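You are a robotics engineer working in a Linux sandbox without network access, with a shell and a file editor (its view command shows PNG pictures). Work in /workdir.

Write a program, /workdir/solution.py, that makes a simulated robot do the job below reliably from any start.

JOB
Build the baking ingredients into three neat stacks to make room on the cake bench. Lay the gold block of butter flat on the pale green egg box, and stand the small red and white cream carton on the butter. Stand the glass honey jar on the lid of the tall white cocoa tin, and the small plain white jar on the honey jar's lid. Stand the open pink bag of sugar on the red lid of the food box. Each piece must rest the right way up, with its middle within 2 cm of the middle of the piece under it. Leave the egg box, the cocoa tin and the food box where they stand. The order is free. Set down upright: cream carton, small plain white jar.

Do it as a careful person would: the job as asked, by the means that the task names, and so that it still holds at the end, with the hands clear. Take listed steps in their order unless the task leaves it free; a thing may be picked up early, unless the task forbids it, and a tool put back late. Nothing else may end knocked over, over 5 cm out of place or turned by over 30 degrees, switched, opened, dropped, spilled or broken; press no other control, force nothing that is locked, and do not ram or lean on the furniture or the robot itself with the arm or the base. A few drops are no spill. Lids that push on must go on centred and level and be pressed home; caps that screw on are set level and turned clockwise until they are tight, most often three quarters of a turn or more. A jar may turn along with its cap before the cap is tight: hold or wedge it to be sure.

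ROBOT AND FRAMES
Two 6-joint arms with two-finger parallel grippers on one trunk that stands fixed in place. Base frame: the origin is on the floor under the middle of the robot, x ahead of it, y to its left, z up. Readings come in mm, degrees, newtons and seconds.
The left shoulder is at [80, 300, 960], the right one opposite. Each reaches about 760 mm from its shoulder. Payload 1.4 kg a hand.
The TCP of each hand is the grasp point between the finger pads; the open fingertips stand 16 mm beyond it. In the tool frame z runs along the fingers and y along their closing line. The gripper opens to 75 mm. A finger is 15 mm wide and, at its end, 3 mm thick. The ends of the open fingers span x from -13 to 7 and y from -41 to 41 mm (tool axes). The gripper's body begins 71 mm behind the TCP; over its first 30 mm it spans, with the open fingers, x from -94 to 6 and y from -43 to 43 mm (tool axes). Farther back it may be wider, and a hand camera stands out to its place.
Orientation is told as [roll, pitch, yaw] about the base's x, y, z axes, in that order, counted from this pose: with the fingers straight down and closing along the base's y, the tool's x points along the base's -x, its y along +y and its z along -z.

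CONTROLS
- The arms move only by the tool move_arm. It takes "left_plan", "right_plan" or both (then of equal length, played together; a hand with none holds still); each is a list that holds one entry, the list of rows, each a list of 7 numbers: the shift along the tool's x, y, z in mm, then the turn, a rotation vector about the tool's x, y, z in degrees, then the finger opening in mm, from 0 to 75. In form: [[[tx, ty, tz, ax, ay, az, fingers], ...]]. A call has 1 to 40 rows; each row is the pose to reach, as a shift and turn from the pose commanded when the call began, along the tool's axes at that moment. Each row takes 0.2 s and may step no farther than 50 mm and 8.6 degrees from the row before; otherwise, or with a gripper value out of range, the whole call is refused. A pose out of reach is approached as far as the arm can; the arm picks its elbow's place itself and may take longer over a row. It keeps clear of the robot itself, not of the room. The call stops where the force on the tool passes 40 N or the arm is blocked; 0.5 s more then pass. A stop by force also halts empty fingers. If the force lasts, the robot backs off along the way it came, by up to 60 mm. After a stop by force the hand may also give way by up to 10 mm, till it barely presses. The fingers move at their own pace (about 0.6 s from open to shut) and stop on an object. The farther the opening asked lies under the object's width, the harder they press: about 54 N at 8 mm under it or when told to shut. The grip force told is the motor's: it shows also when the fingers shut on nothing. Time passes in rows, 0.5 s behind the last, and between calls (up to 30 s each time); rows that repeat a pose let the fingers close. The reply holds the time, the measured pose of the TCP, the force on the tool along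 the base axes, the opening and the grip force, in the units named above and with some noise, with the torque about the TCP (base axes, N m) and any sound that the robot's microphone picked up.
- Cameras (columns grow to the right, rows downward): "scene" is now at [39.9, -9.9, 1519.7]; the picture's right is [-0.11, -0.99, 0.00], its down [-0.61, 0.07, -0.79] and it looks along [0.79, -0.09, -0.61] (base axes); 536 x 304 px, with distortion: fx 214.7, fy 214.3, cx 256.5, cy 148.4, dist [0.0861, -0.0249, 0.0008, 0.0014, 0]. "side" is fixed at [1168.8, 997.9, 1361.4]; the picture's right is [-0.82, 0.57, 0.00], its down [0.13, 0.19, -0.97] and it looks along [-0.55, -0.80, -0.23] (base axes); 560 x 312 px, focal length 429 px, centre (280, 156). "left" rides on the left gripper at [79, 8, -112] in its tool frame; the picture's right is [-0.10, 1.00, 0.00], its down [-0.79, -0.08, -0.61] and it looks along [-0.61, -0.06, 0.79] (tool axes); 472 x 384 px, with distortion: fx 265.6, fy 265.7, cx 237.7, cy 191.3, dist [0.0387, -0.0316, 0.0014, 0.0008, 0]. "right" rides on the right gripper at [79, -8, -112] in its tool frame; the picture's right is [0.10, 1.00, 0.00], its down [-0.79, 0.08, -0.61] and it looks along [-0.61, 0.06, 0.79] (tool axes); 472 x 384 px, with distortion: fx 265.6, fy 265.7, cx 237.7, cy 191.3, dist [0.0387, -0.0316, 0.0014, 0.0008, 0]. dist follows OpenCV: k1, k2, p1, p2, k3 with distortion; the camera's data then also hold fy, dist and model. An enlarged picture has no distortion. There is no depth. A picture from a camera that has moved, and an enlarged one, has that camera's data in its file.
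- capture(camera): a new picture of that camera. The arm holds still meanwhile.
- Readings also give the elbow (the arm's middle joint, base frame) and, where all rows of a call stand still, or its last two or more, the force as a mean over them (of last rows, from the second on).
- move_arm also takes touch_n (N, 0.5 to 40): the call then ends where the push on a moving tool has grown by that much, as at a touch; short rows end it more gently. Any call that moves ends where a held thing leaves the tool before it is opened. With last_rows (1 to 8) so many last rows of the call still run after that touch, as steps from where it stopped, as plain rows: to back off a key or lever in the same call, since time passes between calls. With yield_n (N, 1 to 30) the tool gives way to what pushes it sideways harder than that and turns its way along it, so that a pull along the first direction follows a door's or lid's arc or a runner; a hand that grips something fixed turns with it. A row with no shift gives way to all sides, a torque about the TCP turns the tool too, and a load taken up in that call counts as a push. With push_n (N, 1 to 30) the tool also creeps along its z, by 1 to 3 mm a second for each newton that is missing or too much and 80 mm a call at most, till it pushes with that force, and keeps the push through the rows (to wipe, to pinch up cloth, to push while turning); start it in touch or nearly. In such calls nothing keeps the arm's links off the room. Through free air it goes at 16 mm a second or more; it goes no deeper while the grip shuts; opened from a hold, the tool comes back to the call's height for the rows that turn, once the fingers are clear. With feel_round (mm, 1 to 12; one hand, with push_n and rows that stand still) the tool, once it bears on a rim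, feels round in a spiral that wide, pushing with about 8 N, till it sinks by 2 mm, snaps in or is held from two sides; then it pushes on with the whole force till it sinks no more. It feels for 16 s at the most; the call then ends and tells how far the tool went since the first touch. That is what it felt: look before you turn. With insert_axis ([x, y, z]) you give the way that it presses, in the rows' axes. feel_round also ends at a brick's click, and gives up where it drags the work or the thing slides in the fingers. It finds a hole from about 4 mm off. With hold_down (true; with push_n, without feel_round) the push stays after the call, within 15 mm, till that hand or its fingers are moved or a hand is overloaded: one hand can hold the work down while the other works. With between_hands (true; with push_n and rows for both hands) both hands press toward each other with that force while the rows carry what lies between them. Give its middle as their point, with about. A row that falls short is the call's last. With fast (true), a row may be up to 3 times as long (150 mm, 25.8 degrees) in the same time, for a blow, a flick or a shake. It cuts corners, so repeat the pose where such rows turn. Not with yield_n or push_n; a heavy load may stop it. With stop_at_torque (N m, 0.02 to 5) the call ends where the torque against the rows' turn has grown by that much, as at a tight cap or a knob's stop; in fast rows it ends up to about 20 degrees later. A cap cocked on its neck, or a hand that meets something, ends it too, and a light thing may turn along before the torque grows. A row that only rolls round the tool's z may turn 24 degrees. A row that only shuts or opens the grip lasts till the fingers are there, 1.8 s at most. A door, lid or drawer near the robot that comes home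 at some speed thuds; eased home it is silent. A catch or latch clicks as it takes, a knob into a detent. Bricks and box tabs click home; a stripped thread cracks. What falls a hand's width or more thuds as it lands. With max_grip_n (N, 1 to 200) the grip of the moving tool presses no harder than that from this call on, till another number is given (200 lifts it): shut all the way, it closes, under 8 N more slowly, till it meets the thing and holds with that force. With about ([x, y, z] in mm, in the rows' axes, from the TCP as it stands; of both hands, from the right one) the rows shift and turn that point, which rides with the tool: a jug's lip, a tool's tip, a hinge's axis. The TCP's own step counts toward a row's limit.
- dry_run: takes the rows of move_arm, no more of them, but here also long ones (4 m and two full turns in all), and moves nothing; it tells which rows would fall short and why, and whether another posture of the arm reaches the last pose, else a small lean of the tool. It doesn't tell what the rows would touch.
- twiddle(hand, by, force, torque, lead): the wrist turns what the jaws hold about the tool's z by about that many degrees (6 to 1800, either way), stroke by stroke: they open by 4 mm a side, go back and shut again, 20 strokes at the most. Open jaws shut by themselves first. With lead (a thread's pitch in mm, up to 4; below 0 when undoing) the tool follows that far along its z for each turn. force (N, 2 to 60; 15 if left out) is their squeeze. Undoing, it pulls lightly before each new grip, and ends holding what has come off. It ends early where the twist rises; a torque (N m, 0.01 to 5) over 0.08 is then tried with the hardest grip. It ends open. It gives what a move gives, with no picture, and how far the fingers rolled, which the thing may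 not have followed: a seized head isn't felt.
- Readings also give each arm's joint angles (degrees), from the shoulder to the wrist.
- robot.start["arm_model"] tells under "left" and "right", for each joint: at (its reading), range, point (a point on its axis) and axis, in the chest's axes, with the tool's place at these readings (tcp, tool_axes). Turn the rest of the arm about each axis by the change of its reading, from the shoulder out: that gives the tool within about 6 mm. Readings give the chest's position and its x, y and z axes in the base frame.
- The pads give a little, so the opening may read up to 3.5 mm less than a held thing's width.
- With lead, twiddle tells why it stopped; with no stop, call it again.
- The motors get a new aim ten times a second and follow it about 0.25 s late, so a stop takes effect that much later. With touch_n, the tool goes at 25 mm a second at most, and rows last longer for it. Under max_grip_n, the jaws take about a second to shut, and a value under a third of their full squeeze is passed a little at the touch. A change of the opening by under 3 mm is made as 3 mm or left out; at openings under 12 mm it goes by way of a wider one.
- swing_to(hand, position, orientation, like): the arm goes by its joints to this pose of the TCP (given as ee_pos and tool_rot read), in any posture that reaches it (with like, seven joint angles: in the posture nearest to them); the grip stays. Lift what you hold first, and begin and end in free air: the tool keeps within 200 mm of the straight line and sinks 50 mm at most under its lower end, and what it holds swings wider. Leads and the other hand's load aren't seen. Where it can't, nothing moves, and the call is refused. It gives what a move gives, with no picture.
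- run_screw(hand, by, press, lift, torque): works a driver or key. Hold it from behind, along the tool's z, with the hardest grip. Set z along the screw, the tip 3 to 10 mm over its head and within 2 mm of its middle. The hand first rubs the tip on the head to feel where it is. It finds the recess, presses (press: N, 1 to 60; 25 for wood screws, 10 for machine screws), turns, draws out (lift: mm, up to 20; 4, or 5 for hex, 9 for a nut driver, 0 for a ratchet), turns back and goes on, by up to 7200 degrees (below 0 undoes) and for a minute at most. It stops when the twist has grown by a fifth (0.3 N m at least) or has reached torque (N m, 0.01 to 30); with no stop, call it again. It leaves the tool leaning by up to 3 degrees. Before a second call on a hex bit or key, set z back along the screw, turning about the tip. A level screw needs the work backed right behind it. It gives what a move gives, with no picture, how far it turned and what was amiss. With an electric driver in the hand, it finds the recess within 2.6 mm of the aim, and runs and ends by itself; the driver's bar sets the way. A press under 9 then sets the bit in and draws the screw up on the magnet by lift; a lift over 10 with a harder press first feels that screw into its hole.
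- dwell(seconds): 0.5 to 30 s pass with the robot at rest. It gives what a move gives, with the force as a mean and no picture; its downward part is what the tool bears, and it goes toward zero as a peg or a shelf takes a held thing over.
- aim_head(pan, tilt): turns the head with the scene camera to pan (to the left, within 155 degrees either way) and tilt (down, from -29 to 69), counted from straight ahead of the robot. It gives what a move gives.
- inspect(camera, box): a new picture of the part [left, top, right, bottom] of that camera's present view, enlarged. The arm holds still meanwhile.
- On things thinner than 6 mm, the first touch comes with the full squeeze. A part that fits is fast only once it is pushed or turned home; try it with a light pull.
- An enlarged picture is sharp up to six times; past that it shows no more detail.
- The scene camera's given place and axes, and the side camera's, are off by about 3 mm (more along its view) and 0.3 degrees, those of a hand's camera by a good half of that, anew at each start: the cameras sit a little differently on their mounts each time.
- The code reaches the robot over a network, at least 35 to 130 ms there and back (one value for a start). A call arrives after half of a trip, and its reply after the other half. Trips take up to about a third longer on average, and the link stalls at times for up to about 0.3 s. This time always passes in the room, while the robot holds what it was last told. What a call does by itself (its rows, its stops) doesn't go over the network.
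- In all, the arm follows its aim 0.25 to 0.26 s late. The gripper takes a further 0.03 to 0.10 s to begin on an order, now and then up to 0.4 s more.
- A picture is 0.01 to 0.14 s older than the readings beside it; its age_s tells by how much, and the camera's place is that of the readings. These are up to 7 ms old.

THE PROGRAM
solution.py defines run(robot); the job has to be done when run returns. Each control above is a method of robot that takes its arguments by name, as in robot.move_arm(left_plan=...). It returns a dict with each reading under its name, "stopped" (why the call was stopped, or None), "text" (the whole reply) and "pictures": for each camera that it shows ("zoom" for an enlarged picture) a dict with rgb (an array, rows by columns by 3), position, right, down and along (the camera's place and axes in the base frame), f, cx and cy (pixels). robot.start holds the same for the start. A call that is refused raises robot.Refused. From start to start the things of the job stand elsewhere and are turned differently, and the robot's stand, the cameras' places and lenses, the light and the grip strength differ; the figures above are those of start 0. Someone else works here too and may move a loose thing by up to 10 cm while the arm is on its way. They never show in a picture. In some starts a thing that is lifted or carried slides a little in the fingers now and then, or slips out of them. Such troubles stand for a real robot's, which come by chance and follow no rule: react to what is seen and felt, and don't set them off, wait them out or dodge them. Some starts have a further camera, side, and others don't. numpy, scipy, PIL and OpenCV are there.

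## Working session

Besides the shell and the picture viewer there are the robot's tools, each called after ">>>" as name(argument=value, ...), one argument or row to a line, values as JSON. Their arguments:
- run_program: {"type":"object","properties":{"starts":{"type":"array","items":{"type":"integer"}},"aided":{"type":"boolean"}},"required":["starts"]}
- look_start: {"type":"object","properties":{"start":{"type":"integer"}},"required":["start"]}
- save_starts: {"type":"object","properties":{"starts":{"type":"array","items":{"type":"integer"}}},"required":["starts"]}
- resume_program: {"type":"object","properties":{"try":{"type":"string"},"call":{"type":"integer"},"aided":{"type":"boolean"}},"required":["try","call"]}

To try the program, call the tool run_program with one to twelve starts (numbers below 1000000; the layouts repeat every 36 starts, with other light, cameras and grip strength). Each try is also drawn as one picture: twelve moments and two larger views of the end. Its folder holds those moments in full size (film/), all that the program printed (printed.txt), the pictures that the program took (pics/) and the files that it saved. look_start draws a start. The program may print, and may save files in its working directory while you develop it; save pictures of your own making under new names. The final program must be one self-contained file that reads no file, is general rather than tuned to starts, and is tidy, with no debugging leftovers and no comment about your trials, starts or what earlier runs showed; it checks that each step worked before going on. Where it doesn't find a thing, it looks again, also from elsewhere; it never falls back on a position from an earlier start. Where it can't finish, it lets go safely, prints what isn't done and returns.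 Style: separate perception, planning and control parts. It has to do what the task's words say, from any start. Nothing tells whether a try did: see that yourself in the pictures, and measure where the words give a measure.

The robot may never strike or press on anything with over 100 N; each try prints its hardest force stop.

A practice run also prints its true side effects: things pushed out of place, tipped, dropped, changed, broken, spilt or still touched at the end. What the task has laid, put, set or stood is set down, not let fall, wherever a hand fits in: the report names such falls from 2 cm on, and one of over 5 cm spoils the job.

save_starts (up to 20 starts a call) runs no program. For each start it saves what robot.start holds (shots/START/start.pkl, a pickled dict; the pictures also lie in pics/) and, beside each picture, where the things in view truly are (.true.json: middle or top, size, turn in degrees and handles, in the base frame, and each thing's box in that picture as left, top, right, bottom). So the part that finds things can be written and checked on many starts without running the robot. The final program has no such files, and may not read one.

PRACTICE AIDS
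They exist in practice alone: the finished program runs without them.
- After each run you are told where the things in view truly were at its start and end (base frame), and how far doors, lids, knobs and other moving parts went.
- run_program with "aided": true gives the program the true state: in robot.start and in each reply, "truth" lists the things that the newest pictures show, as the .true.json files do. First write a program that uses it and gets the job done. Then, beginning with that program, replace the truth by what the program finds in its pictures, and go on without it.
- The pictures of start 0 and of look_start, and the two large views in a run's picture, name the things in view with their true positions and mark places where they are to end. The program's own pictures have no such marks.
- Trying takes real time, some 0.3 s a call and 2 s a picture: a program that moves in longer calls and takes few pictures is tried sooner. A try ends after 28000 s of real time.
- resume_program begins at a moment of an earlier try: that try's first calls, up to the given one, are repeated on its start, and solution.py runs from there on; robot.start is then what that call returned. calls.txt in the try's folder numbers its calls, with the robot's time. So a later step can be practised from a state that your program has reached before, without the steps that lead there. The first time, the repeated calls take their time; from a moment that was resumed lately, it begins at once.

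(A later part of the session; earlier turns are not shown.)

```bash
cd /workdir; ls; ls dev src; wc -l src/*.py; ls runs | tail -20
```

```text
dev
pics
runs
shots
solution.py
src
start0
tmp
dev:
__pycache__
build.py
calib1.py
calib2.py
calib3.py
core.py
design.py
ed.py
exp.py
fast.py
kin.py
mkmodels.py
mkviews.py
mock.py
mock2.py
mont.py
spy.py
tarm.py
tarm2.py
tarm3.py
tbag.py
tbias.py
tcal.py
tcol.py
tcol2.py
tcrop.py
tdbg.py
tedge.py
tfind.py
thold.py
thold2.py
tmask.py
tplan.py
tplan2.py
tplay.py
tplay2.py
tplay3.py
tpnp.py
tre.py
treach.py
tscene.py
tshape.py
tshape2.py
tsm.py
util.py
xlib.py

src:
10_geometry.py
20_things.py
30_pictures.py
40_colour.py
42_outline.py
44_find.py
50_calib.py
55_eyes.py
60_planning.py
70_control.py
80_job.py
  191 src/10_geometry.py
  178 src/20_things.py
   98 src/30_pictures.py
   57 src/40_colour.py
  135 src/42_outline.py
   99 src/44_find.py
  114 src/50_calib.py
  149 src/55_eyes.py
  292 src/60_planning.py
  203 src/70_control.py
  161 src/80_job.py
 1677 total
019_start0
019_start1
019_start2
019_start3
019_start4
019_start5
020_start10
020_start11
020_start6
020_start7
020_start8
020_start9
021_start12
021_start13
021_start15
021_start16
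021_start18
021_start20
021_start22
021_start23
```

```bash
cd /workdir; cat src/0*.py src/10_*.py src/20_*.py 2>/dev/null
```

```text
"""Build the baking ingredients into three stacks.

Parts: geometry, the things, perception, planning, control, the job.
Lengths are in mm and angles in degrees. A stance is the pose of a hand as
(x, y, z, heading, lean, roll): lean 0 points the fingers down, lean 90 points them level
along the heading.
"""
import itertools
from dataclasses import dataclass, field, replace

import cv2
import numpy as np
from scipy.optimize import least_squares
from scipy.spatial.transform import Rotation

SIDES = {"left": 1, "right": -1}


class Trouble(Exception):
    """A step did not work."""


class Mishap(Trouble):
    """A step did not work because something slipped or was moved."""


# ======================================================================================
# Geometry
# ======================================================================================

X, Y, Z = np.eye(3)
FINGERS_DOWN = np.diag([-1.0, 1.0, -1.0])


def turn(axis, degrees):
    """Rotation matrices about one unit axis."""
    angle = np.radians(degrees)[..., None, None]
    cross = np.cross(np.eye(3), axis)
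    return np.eye(3) + np.sin(angle) * cross + (1 - np.cos(angle)) * (cross @ cross)


def frame(position, rotation=np.eye(3)):
    position = np.asarray(position, float)
    result = np.zeros(np.broadcast_shapes(position.shape[:-1], rotation.shape[:-2]) + (4, 4))
    result[..., :3, :3], result[..., :3, 3], result[..., 3, 3] = rotation, position, 1
    return result


def nudge(six):
    """The frame of a shift followed by a rotation vector."""
    return frame(six[:3], Rotation.from_rotvec(six[3:], degrees=True).as_matrix())


def six_of(frames):
    turns = Rotation.from_matrix(frames[..., :3, :3]).as_rotvec(degrees=True)
    return np.concatenate([frames[..., :3, 3], turns], axis=-1)


def carry(frames, points):
    """Points given in each of the frames, in the frames' parent."""
    return points @ np.swapaxes(frames[..., :3, :3], -1, -2) + frames[..., None, :3, 3]


def stance_frames(stances):
    stances = np.asarray(stances, float)
    heading, lean, roll = np.moveaxis(stances[..., 3:], -1, 0)
    return frame(stances[..., :3], turn(Z, heading) @ turn(Y, -lean) @ FINGERS_DOWN @ turn(Z, roll))


def direction(degrees):
    return np.stack([np.cos(np.radians(degrees)), np.sin(np.radians(degrees))], axis=-1)


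def bearing(vectors):
    return np.degrees(np.arctan2(vectors[..., 1], vectors[..., 0]))


def wrap(degrees, period=360):
    return (degrees + period / 2) % period - period / 2


def length(vectors):
    return np.linalg.norm(vectors, axis=-1)


def unit(vectors):
    return vectors / np.maximum(length(vectors), 1e-9)[..., None]


class Kinematics:
    """One arm as its motors see it: a turning pillar, three hinges in a plane, and a wrist."""

    def __init__(self, model, chest):
        used = [i for i, (low, high) in enumerate(model["range"]) if high > low]
        self.used = used
        self.at = np.array(model["at"])[used]
        self.limits = np.array(model["range"])[used]
        self.points = carry(chest, np.array(model["point"])[used])
        self.axes = unit(np.array(model["axis"])[used] @ chest[:3, :3].T)
        tool_axes = Rotation.from_matrix(np.array(model["tool_axes"]).T).as_matrix()
        self.tool = chest @ frame(model["tcp"], tool_axes)

        pillar, shoulder, elbow, wrist, swing, roll = self.points
        crossing = swing + self.axes[4] * ((roll - swing) @ self.axes[4])
        self.pillar = pillar[:2]
        self.shoulder = np.array([shoulder[2], length(shoulder[:2] - self.pillar)])
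        self.crossing = carry(np.linalg.inv(self.tool), crossing[None])
        self.links = length(np.diff([shoulder, elbow, wrist, crossing], axis=0))
        self.signs = np.sign([self.axes[0, 2], 1, 1, 1, -self.axes[4] @ self.tool[:3, 0],
                              -self.axes[5] @ self.tool[:3, 2]])
        self.zero = self.at - self.signs * self._angles(self.tool)[0]

    def _chain(self, joints):
        """How each link has moved from the model's posture."""
        moves = []
        for i, (point, axis) in enumerate(zip(self.points, self.axes)):
            rotation = turn(axis, joints[..., i] - self.at[i])
            moves.append(frame(point - rotation @ point, rotation))
        return list(itertools.accumulate(moves, np.matmul))

    def forward(self, joints):
        return self._chain(joints)[-1] @ self.tool

    def skeleton(self, joints):
        """Where the joints are."""
        return np.concatenate([carry(link, point[None]) for link, point in zip(self._chain(joints), self.points)], -2)

    def levers(self, joints, point):
        """For each joint, the lever of a weight that hangs at a point of the tool."""
        chain = self._chain(joints)
        axes = np.stack([link[..., :3, :3] @ axis for link, axis in zip(chain, self.axes)], -2)
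        return np.cross(axes, carry(chain[-1] @ self.tool, point[None]) - self.skeleton(joints))[..., 2]

    def inverse(self, frames):
        """Joint angles, and by how many mm the arm could stretch further."""
        angles, slack = self._angles(frames)
        return self.zero + self.signs * angles, slack

    def _angles(self, frames):
        upper, fore, link = self.links
        crossing = carry(frames, self.crossing)[..., 0, :]
        out = crossing[..., :2] - self.pillar
        yaw = bearing(out)
        hand = turn(Z, -yaw) @ frames[..., :3, :3] @ FINGERS_DOWN
        pitch = bearing(hand[..., [2, 0], 2])
        swing = -np.degrees(np.arcsin(np.clip(hand[..., 1, 2], -1, 1)))
        roll = bearing(hand[..., 1, [1, 0]])
        span = np.stack([crossing[..., 2], length(out)], -1) + link * direction(pitch) - self.shoulder
        reach = length(span)

        def corner(a, b, opposite):
            return np.degrees(np.arccos(np.clip((a * a + b * b - opposite ** 2) / (2 * a * b), -1, 1)))

        lift = bearing(span) - corner(upper, reach, fore)
        bend = 180 - corner(upper, fore, reach)
        return np.stack([yaw, lift, bend, pitch - lift - bend, swing, roll], -1), upper + fore - reach


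class ArmModel:
    """The kinematics with what the motors miss: joint errors, a shift, droop, the camera's seat."""

    SPREAD = np.array([0.6, 0.5, 0.6, 2.8, 1.5, 2.0,  # joint offsets
                       0.5, 0.5, 0.5, 0.5, 0.5, 0.5,  # their growth over 100 degrees
                       12.0, 6.0, 4.0,                # shift of the whole arm
                       1.2, 1.2, 2.2, 0.17, 0.17, 0.17,  # seat of the hand camera
                       0.12])                         # droop of the wrist
    DROOP = 0.5
    PLAY = np.array([0.17, 0.03, 0.02, 0.03, 0.08, 0.06])

    def __init__(self, kinematics, errors=np.zeros(22)):
        self.kinematics = kinematics
        self.offsets, self.growth, self.shift = errors[:6], errors[6:12] / 100, errors[12:15]
        self.camera_seat, self.droop = nudge(errors[15:21]), self.DROOP + errors[21]

    def _offsets(self, joints, frames):
        lever = np.sum(frames[..., :2, 2] * unit(frames[..., :2, 3] - self.kinematics.pillar), axis=-1)
        return self.offsets + self.growth * (joints - self.kinematics.at) + self.droop * lever[..., None] * np.eye(6)[3]

    def correction(self, joints, play):
        """The frame that takes read poses to true ones in this posture."""
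        read = self.kinematics.forward(joints)
        true = frame(self.shift) @ self.kinematics.forward(joints + play + self._offsets(joints, read))
        return true @ np.linalg.inv(read)

    def solve(self, frames):
        """The readings of the joints that truly put the tool there, and the room that is left."""
        joints, slack = self.kinematics.inverse(frame(-self.shift) @ frames)
        joints = joints - self._offsets(joints, frames)
        low, high = self.kinematics.limits.T
        to_limit = np.minimum(joints - low, high - joints).min(axis=-1)
        return joints, np.minimum(slack, 3 * to_limit)


# ======================================================================================
# The things
# ======================================================================================

COUNTER_Z, COUNTER_THICKNESS = 910.0, 30.0
WELL_CENTRED = 13.0


@dataclass(frozen=True, eq=False)
class Kind:
    """A thing as level outlines from foot to top, and the ways in which it may be held."""

    name: str
    rings: tuple          # (height, half length, half width, corner radius, colour up to the next ring)
    symmetry: float       # the turn after which it looks the same; 0 if round
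    label: tuple = ()     # half length and half width of a label on top
    weight: float = 0.0   # newtons, roughly
    squeeze: float = 0.0
    grip_heights: tuple = ()
    grip_backs: tuple = (0,)

    @property
    def outlines(self):
        return np.array([ring[:4] for ring in self.rings], float)

    @property
    def height(self):
        return self.rings[-1][0]

    @property
    def footprint(self):
        return self.outlines[np.argmax(self.outlines[:, 2]), 1:]

    def width_at(self, height):
        return 2 * np.interp(height, self.outlines[:, 0], self.outlines[:, 2])


def round_rings(*rings):
    return tuple((height, radius, radius, radius, colour) for height, radius, colour in rings)


BUTTER = Kind("butter", ((0, 49.5, 30, 2, "gold"), (39.5, 49.5, 30, 2, "gold")), 180,
              weight=2.4, squeeze=30, grip_heights=(22, 26), grip_backs=(0, 10, 20))
EGG_BOX = Kind("egg box", ((0, 62, 38, 18, None), (34, 72, 47, 10, None), (34.1, 78, 53, 1, "green"),
                           (36, 78, 53, 1, "green"), (36.1, 76, 52, 12, "green"), (64, 71.5, 47.5, 14, "green"),
                           (70, 64.5, 40.5, 10, "green")), 180, label=(58, 35))
CARTON = Kind("cream carton", ((0, 27.5, 27.5, 2, "print"), (123.5, 27.5, 27.5, 2, "red"),
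                               (123.6, 12.5, 12.5, 12.5, "gold"), (136, 12.5, 12.5, 12.5, "gold")), 90,
              weight=3.9, squeeze=40, grip_heights=(75, 90, 100))
COCOA_TIN = Kind("cocoa tin", round_rings((0, 38.5, "white"), (111.5, 38.5, "gold"), (111.6, 41.5, "gold"),
                                          (128.5, 41.5, "gold")), 0)
HONEY_JAR = Kind("honey jar", round_rings((0, 32, "amber"), (5, 34, "glass"), (53, 34, "amber"), (67, 34, "amber"),
                                          (84, 27, "gold"), (84.1, 29.5, "gold"), (98, 29.5, "gold")), 0,
                 weight=5.8, squeeze=50, grip_heights=(50, 58))
SMALL_JAR = Kind("small jar", round_rings((0, 25.5, "white"), (57, 25.5, "white"), (57.1, 29, "white"),
                                          (70, 29, "plain")), 0,
                 weight=1.4, squeeze=35, grip_heights=(35, 27, 45, 61))
FOOD_BOX = Kind("food box", ((0, 74, 38, 15, None), (50, 78, 42, 18, "red"), (50.1, 84, 48.5, 28, "red"),
                             (64, 84, 48.5, 28, "red"), (68, 80, 44.5, 24, "red")), 180)
SUGAR = Kind("bag of sugar", ((0, 43.5, 30, 12, "pink"), (15, 45, 32, 12, "pink"), (90, 45, 32, 12, "pink"),
                              (136, 43.5, 29, 14, "white")), 180,
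             weight=10.0, squeeze=50, grip_heights=(75, 85, 95), grip_backs=(0, 10, 18))

KINDS = (FOOD_BOX, EGG_BOX, CARTON, SUGAR, BUTTER, COCOA_TIN, HONEY_JAR, SMALL_JAR)
RESTS_ON = {SUGAR: FOOD_BOX, BUTTER: EGG_BOX, CARTON: BUTTER, HONEY_JAR: COCOA_TIN, SMALL_JAR: HONEY_JAR}


def outline_distance(points, half_length, half_width, corner):
    """Signed distance from a rectangle with rounded corners."""
    u = np.abs(points[..., 0]) - half_length + corner
    v = np.abs(points[..., 1]) - half_width + corner
    return np.hypot(np.maximum(u, 0), np.maximum(v, 0)) + np.minimum(np.maximum(u, v), 0) - corner


def outline_points(half_length, half_width, corner, per_side=5, per_corner=9):
    """Points round a rectangle with rounded corners, anticlockwise."""
    signs = np.array([[1, 1], [-1, 1], [-1, -1], [1, -1]])
    centres = signs * [half_length - corner + 0.01, half_width - corner + 0.01]
    arcs = [centre + corner * direction(90 * i + np.linspace(0, 90, per_corner)) for i, centre in enumerate(centres)]
    sides = [np.linspace(arcs[i][-1], arcs[(i + 1) % 4][0], per_side + 1)[1:-1] for i in range(4)]
    return np.concatenate([part for pair in zip(arcs, sides) for part in pair])


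@dataclass(frozen=True, eq=False)
class Thing:
    """A thing and the frame of the middle of its foot."""

    kind: Kind
    pose: np.ndarray

    @staticmethod
    def standing(kind, xy, yaw, foot=COUNTER_Z):
        return Thing(kind, frame([xy[0], xy[1], foot], turn(Z, yaw)))

    @property
    def xy(self):
        return self.pose[:2, 3]

    @property
    def yaw(self):
        return float(bearing(self.pose[:2, 0]))

    @property
    def foot(self):
        return self.pose[2, 3]

    @property
    def top(self):
        return self.foot + self.kind.height

    @property
    def middle(self):
        return self.pose[:3, 3] + self.pose[:3, 2] * self.kind.height / 2

    def local(self, points):
        return (points - self.pose[:3, 3]) @ self.pose[:3, :3]

    def contains(self, points, depth):
        points = self.local(points)
        height, outlines = points[..., 2], self.kind.outlines
        sizes = (np.interp(height, outlines[:, 0], outlines[:, i]) for i in (1, 2, 3))
        return (outline_distance(points, *sizes) < -depth) & (height > depth) & (height < self.kind.height - depth)

    def distance(self, points):
        """Distance from the upright prism round the thing."""
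        points = self.local(points)
        beside = outline_distance(points, *self.kind.footprint)
        beyond = np.abs(points[..., 2] - self.kind.height / 2) - self.kind.height / 2
        return np.hypot(np.maximum(beside, 0), np.maximum(beyond, 0)) + np.minimum(np.maximum(beside, beyond), 0)


@dataclass
class Bench:
    """What is known of the counter: its front edge as x = edge[0] + edge[1] * y, and the things on it."""

    edge: np.ndarray
    things: dict = field(default_factory=dict)

    def depth(self, points):
        """How far behind the front edge."""
        return points[..., 0] - self.edge[0] - self.edge[1] * points[..., 1]

    def distance(self, points):
        """Distance from the counter or the nearest thing."""
        counter = np.hypot(np.minimum(self.depth(points), 0), np.maximum(points[..., 2] - COUNTER_Z, 0))
        return np.min([counter] + [thing.distance(points) for thing in self.things.values()], axis=0)

    @property
    def missing(self):
        return [kind for kind in KINDS if kind not in self.things]

    def others(self, *kinds):
        return [thing for kind, thing in self.things.items() if kind not in kinds]

    def with_thing(self, thing):
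        return Bench(self.edge, {**self.things, thing.kind: thing})

    def without(self, *kinds):
        return Bench(self.edge, {thing.kind: thing for thing in self.others(*kinds)})

    def off_centre(self, kind):
        """How far a piece is from the middle of what it belongs on; infinite if it is not on it."""
        piece, support = self.things.get(kind), self.things.get(RESTS_ON[kind])
        if piece is None or support is None or abs(piece.foot - support.top) > 8:
            return np.inf
        return length(piece.xy - support.xy)

    def is_stacked(self, kind):
        """Whether a thing is a stack's base, or stands well on the finished part of its stack."""
        if kind not in RESTS_ON:
            return kind in self.things
        return self.off_centre(kind) < WELL_CENTRED and self.is_stacked(RESTS_ON[kind])

    def is_covered(self, kind):
        thing = self.things[kind]
        return any(thing.distance(other.pose[:3, 3]) < 8 and other.foot > thing.foot + 20 for other in self.others(kind))
```

```bash
cd /workdir; cat src/30_*.py src/40_*.py src/42_*.py
```

```text
# ======================================================================================
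# Perception: pictures
# ======================================================================================

@dataclass
class Picture:
    """A picture without distortion and the frame of the camera that took it."""

    rgb: np.ndarray
    pose: np.ndarray
    focal: float
    centre: np.ndarray
    valid: np.ndarray

    @staticmethod
    def of(data):
        rgb = np.ascontiguousarray(data["rgb"])
        valid = np.full(rgb.shape[:2], 255, np.uint8)
        focal, centre = data["f"], np.array([data["cx"], data["cy"]]) - 0.5
        if "dist" in data:
            lens = np.array([[focal, 0, centre[0]], [0, data["fy"], centre[1]], [0, 0, 1]])
            ideal = np.array([[focal, 0, centre[0]], [0, focal, centre[1]], [0, 0, 1]])
            rgb, valid = (cv2.undistort(image, lens, np.array(data["dist"]), None, ideal) for image in (rgb, valid))
        axes = Rotation.from_matrix(np.array([data["right"], data["down"], data["along"]]).T).as_matrix()
        return Picture(rgb, frame(data["position"], axes), focal, centre, valid == 255)

    @property
    def eye(self):
        return self.pose[:3, 3]

    def project(self, points):
        """Pixels of points; those behind the camera land far outside."""
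        local = (points - self.eye) @ self.pose[:3, :3]
        pixels = self.focal * local[..., :2] / np.maximum(local[..., 2:], 1.0) + self.centre
        return np.where(local[..., 2:] > 1.0, np.clip(pixels, -1e4, 1e4), -1e4)

    def rays(self, pixels):
        """Lines of sight in the camera's own axes."""
        return np.concatenate([(pixels - self.centre) / self.focal, np.ones(pixels.shape[:-1] + (1,))], -1)

    def sees(self, pixels):
        return sample(self.valid.view(np.uint8), pixels) > 0

    def without_spheres(self, centres, radii):
        valid = self.valid.astype(np.uint8)
        depths = (centres - self.eye) @ self.pose[:3, 2]
        sizes = self.focal * radii * length(centres - self.eye) / np.maximum(depths, 50) ** 2
        for pixel, size in zip(self.project(centres).astype(int).tolist(), sizes):
            cv2.circle(valid, pixel, int(size) + 1, 0, -1)
        return replace(self, valid=valid > 0)

    def from_above(self, image, points):
        """An image of this picture's size, spread over a level grid of points."""
        origin = points[0, 0]
        local = self.pose[:3, :3].T @ np.array([points[0, 1] - origin, points[1, 0] - origin, origin - self.eye]).T
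        to_pixels = np.vstack([self.focal * local[:2] + np.outer(self.centre, local[2]), local[2]])
        rows, columns = points.shape[:2]
        ahead = np.arange(columns) * local[2, 0] + np.arange(rows)[:, None] * local[2, 1] + local[2, 2] > 1
        spread = cv2.warpPerspective(image, to_pixels, (columns, rows), flags=cv2.INTER_LINEAR | cv2.WARP_INVERSE_MAP)
        spread[~ahead] = 0
        return spread


def sample(image, pixels):
    """The image at these pixels, zero outside it."""
    flat = pixels.reshape(-1, 2).astype(np.float32)
    padded = np.pad(flat, ((0, 1024 - len(flat) % 1024), (0, 0))).reshape(-1, 1024, 2)
    values = cv2.remap(image, padded, None, cv2.INTER_LINEAR)
    return values.reshape((-1,) + image.shape[2:])[:len(flat)].reshape(pixels.shape[:-1] + image.shape[2:])


def blur(image, sigma):
    return cv2.GaussianBlur(image, (0, 0), sigma)


def grid(xs, ys, z):
    x, y = np.meshgrid(xs, ys, indexing="ij")
    return np.stack([x, y, np.full(x.shape, z)], -1)


def stitch(tiles):
    """Join enlarged parts of one camera's view into one picture."""
    focal = np.median([tile.focal for tile in tiles])
    corners = np.array([tile.rays(np.array([[0, 0], tile.valid.shape[::-1]]))[:, :2] for tile in tiles]) * focal
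    low, high = corners[:, 0].min(0), corners[:, 1].max(0)
    size = tuple(int(n) for n in np.ceil(high - low))
    total = np.zeros(size[::-1] + (4,), np.float32)
    for tile in tiles:
        scale = focal / tile.focal
        shift = -low - scale * tile.centre
        rows, columns = (np.minimum(np.arange(n), np.arange(n)[::-1]) for n in tile.valid.shape)
        weight = np.outer(rows, columns).astype(np.float32)[..., None]
        layer = np.concatenate([tile.rgb * weight, weight], -1)
        total += cv2.warpAffine(layer, np.array([[scale, 0, shift[0]], [0, scale, shift[1]]]), size)
    rgb = np.clip(total[..., :3] / np.maximum(total[..., 3:], 1e-3) + 0.5, 0, 255).astype(np.uint8)
    return Picture(rgb, tiles[0].pose, focal, -low, total[..., 3] > 50)


# ======================================================================================
# Perception: colours
# ======================================================================================

COLOURS = ("red", "gold", "pink", "green", "white", "plain", "amber", "print", "label", "shiny", "glass")
COUNTER_TINT = np.array([0.08, 0.0, -0.12])


def ramp(values, zero, one):
    return np.clip((values - zero) / (one - zero), 0, 1)


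def roughness(image):
    """How much the image's slope varies in the calmest patch that each pixel is part of."""
    slopes = [cv2.Sobel(blur(image, 1.1), -1, *order, scale=1 / 8) for order in ((1, 0), (0, 1))]
    variance = sum(cv2.blur(slope * slope, (7, 7)) - cv2.blur(slope, (7, 7)) ** 2 for slope in slopes)
    return cv2.erode(np.sqrt(np.maximum(variance, 0)), cv2.getStructuringElement(cv2.MORPH_ELLIPSE, (13, 13)))


def colour_cast(picture):
    """A camera's gains for red, green and blue, judged by the counter."""
    pixels = picture.project(grid(np.arange(480, 760, 8), np.arange(-480, 420, 8), COUNTER_Z))
    seen = sample(picture.rgb, pixels)[picture.sees(pixels)] + 12.0
    if len(seen) < 200:
        return np.ones(3)
    return np.exp(np.median(np.log(seen / seen[:, 1:2]), axis=0) - COUNTER_TINT)


class View:
    """A picture, and how well each of its pixels suits each of the COLOURS."""

    def __init__(self, picture, cast=np.ones(3)):
        self.picture = picture
        rgb = picture.rgb.astype(np.float32)
        self.tint = blur(cv2.cvtColor(rgb / 255, cv2.COLOR_RGB2Lab), 0.7) * np.float32([1, 1.5, 1.5])
        r, g, b = cv2.split(np.log((blur(rgb, 0.8) + 12) / np.float32(cast)))
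        warm, cool = r - g, b - g
        lit = ramp(np.maximum(r, g), np.log(55), np.log(95))
        red = ramp(warm, 0.35, 0.55) * ramp(cool, -0.55, -0.35)
        gold = ramp(-cool - 1.8 * warm, 0.08, 0.25)
        orange = ramp(warm, 0.25, 0.4) * ramp(cool, -0.35, -0.55)
        pink = ramp(warm, 0.1, 0.2) * ramp(cool, -0.02, 0.06) * ramp(warm, 0.8, 0.6)
        green = ramp(warm, 0.01, -0.04) * ramp(cool, 0.04, -0.01) * ramp(cool, -0.35, -0.25) * lit
        white = ramp(np.abs(warm), 0.13, 0.05) * ramp(np.abs(cool), 0.16, 0.06) * ramp(g, np.log(90), np.log(150))
        plain = white * ramp(roughness(b), 0.0045, 0.002)
        amber = ramp(warm, 0.25, 0.42) * ramp(cool, -0.55, -0.35)
        mixed = ((white, red), (white * (1 - green), orange), (gold, plain), (white, np.maximum(amber, orange)))
        layers = [red, gold, pink, green, white, plain, amber] + [np.maximum(*pair) for pair in mixed]
        self.colours = np.stack([np.uint8(255 * layer) for layer in layers], -1)

    def suits(self, pixels, colours):
        """How well each pixel suits its colour, from 0 to 1."""
        rows, columns = self.picture.valid.shape
        column, row = np.moveaxis((pixels + 0.5).astype(int), -1, 0)
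        return self.colours[np.clip(row, 0, rows - 1), np.clip(column, 0, columns - 1), colours] / np.float32(255)


# ======================================================================================
# Perception: fitting a thing's outline to pictures
# ======================================================================================

class Surface:
    """A kind's surface as bands of small faces."""

    def __init__(self, kind):
        rings = [np.pad(outline_points(*ring[1:4]), ((0, 0), (0, 1)), constant_values=ring[0]) for ring in kind.rings]
        self.corners = np.array([rings[0] * Z] + rings + [rings[-1] * Z])
        self.along = np.roll(self.corners, -1, axis=1) - self.corners
        self.middles = self.corners + self.along / 2
        self.centres = (self.middles[:-1] + self.middles[1:]) / 2
        self.areas = np.cross(self.along[:-1] + self.along[1:], np.diff(self.middles, axis=0)) / 2
        self.colours = [None] + [ring[4] for ring in kind.rings]
        self.label = kind.label
        self.swatches = [self._swatch(band) for band, colour in enumerate(self.colours)
                         if colour and length(self.areas[band]).sum() > 700]

    def _swatch(self, band, count=21):
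        """Points spread evenly over a band, the area that each stands for, and their colour."""
        sizes = np.cumsum(length(self.areas[band]))
        faces = np.searchsorted(sizes, sizes[-1] * (np.arange(count) + 0.5) / count)
        on_top = band == len(self.colours) - 1
        shares = np.resize([0.1, 0.28, 0.6] if on_top else [0.2, 0.5, 0.8], count)[:, None]
        points = self.middles[band, faces] * (1 - shares) + self.middles[band + 1, faces] * shares
        colour = self.colours[band]
        if on_top:
            colour = "label" if self.label else "shiny" if colour == "gold" else colour
        return points, unit(self.areas[band, faces]) * sizes[-1] / count, COLOURS.index(colour)

    def edges(self, eye):
        """Pieces of the edges that face an eye: middle, span, a point inside, the colour inside."""
        facing = np.sum(self.areas * (eye - self.centres), axis=-1) > 0
        pieces = []
        for band, colour in enumerate(self.colours):
            if colour is None:
                continue
            for ring, other in ((band, band - 1), (band + 1, band + 1)):
                if other == len(self.colours):
                    continue
                stands_out = self.colours[other] != colour and colour not in ("print", "glass")
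                for j in np.flatnonzero(facing[band] & (stands_out | ~facing[other])):
                    pieces.append((self.middles[ring, j], self.along[ring, j], self.centres[band, j], colour))
            for j in np.flatnonzero(facing[band] != np.roll(facing[band], 1)):
                foot, span = self.corners[band, j], self.corners[band + 1, j] - self.corners[band, j]
                count = int(length(span) / 7)
                for point in foot + span * (np.arange(count)[:, None] + 0.5) / max(count, 1):
                    pieces.append((point, span / count, point * Z, colour))
        if self.label and facing[-1].all():
            rim = np.pad(outline_points(*self.label, 0.1, 10, 2), ((0, 0), (0, 1)), constant_values=self.corners[-1, 0, 2])
            for a, b in zip(rim, np.roll(rim, -1, axis=0)):
                pieces.append(((a + b) / 2, b - a, a * Z, "label"))
        pieces = [piece for piece in pieces if length(piece[1]) > 1]
        middles, spans, insides, colours = zip(*pieces)
        return np.array(middles), np.array(spans), np.array(insides), np.array([COLOURS.index(c) for c in colours])


SURFACES = {kind: Surface(kind) for kind in KINDS}


def hidden(points, eye, things):
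    """Which points lie behind one of the things."""
    steps = np.r_[2:20:2, 20:330:8][:, None, None]
    sight = points + unit(eye - points) * np.minimum(steps, length(eye - points)[:, None])
    result = np.zeros(len(points), bool)
    for thing in things:
        result |= thing.contains(sight, 0.7).any(axis=0)
    return result


def edge_profiles(thing, view, others, reach):
    """The thing's visible edge points, and how well each shift across the edge suits the picture."""
    picture = view.picture
    middles, spans, insides, colours = SURFACES[thing.kind].edges(thing.local(picture.eye))
    points, ends, insides = (carry(thing.pose, p) for p in (middles, middles + spans / 2, insides))
    pixels = picture.project(points)
    half = picture.project(ends) - pixels
    outward = unit(half[:, ::-1] * [1, -1])
    outward *= np.sign(np.sum(outward * (pixels - picture.project(insides)), axis=-1))[:, None]
    scale = picture.focal / length(thing.middle - picture.eye)
    keep = picture.sees(pixels) & (length(half) < 100) & ~hidden(points, picture.eye, [thing] + others)

    step = max(0.5, 0.35 * scale)
    shifts = step * np.arange(-int(reach * scale / step) - 8, int(reach * scale / step) + 9)
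    lines = (pixels[keep, None, None] + outward[keep, None, None] * shifts[:, None, None]
             + half[keep, None, None] * np.array([-0.6, 0, 0.6])[:, None])
    tint = sample(view.tint, lines).mean(axis=2)
    contrast = length(np.roll(tint, -2, axis=1) - np.roll(tint, 2, axis=1))
    own = view.suits(lines, colours[keep, None, None]).mean(axis=2)
    inner, outer = (sum(np.roll(own, way * n, axis=1) for n in (3, 5)) / 2 for way in (1, -1))
    profiles = contrast / (contrast + 25) * (0.25 + 0.25 * inner + np.clip(inner - outer, 0, 1))
    profiles *= picture.sees(lines[:, :, 1])
    profiles[:, :5] = profiles[:, -5:] = 0
    return points[keep], outward[keep] / step, profiles.astype(np.float32), 2 * length(half[keep]) / scale, step / scale


def fit_outline(thing, views, others, motions, spans, pivot=None):
    """Move a thing by up to `spans` of each motion to where its edges suit the views best.

    Gives the moved thing, the mean match of its edges, and their visible length.
    """
    motions, spans = np.array(motions, float), np.array(spans, float)
    trials = np.array(list(itertools.product(np.linspace(-1, 1, 13), repeat=len(spans))))
    quality = seen = 0.0
    for shrink in (1, 3.5, 12):
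        centre = thing.pose[:3, 3] if pivot is None else pivot
        moves = trials * spans / shrink
        reach = 1.6 * spans.max() / shrink + 1
        scores, seen = np.zeros(len(moves)), 0.0
        for view in views:
            points, outward, profiles, weights, resolution = edge_profiles(thing, view, others, reach)
            if len(points) == 0:
                continue
            moved = points + motions[:, None, :3] + np.cross(np.radians(motions[:, None, 3:]), points - centre)
            rates = np.sum((view.picture.project(moved) - view.picture.project(points)) * outward, axis=-1)
            slack = int(spans.max() / shrink / 12 / resolution)
            profiles = cv2.dilate(profiles, np.ones((1, 2 * slack + 1)))
            columns = moves @ rates + profiles.shape[1] // 2
            scores += sample(profiles, np.stack([columns, np.broadcast_to(np.arange(len(points)), columns.shape)], -1)) @ weights
            seen += weights.sum()
        if seen == 0:
            return thing, 0.0, 0.0
        best = np.argmax(scores / seen - 1e-3 * length(trials))
        thing = Thing(thing.kind, frame(centre) @ nudge(moves[best] @ motions) @ frame(-centre) @ thing.pose)
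        quality = scores[best] / seen
    return thing, quality, seen


def fit_standing(thing, views, others, span):
    """Fit place and turn of a thing that stands on its foot."""
    count = 3 if thing.kind.symmetry else 2
    return fit_outline(thing, views, others, np.eye(6)[[0, 1, 5]][:count], [span] * count)
```

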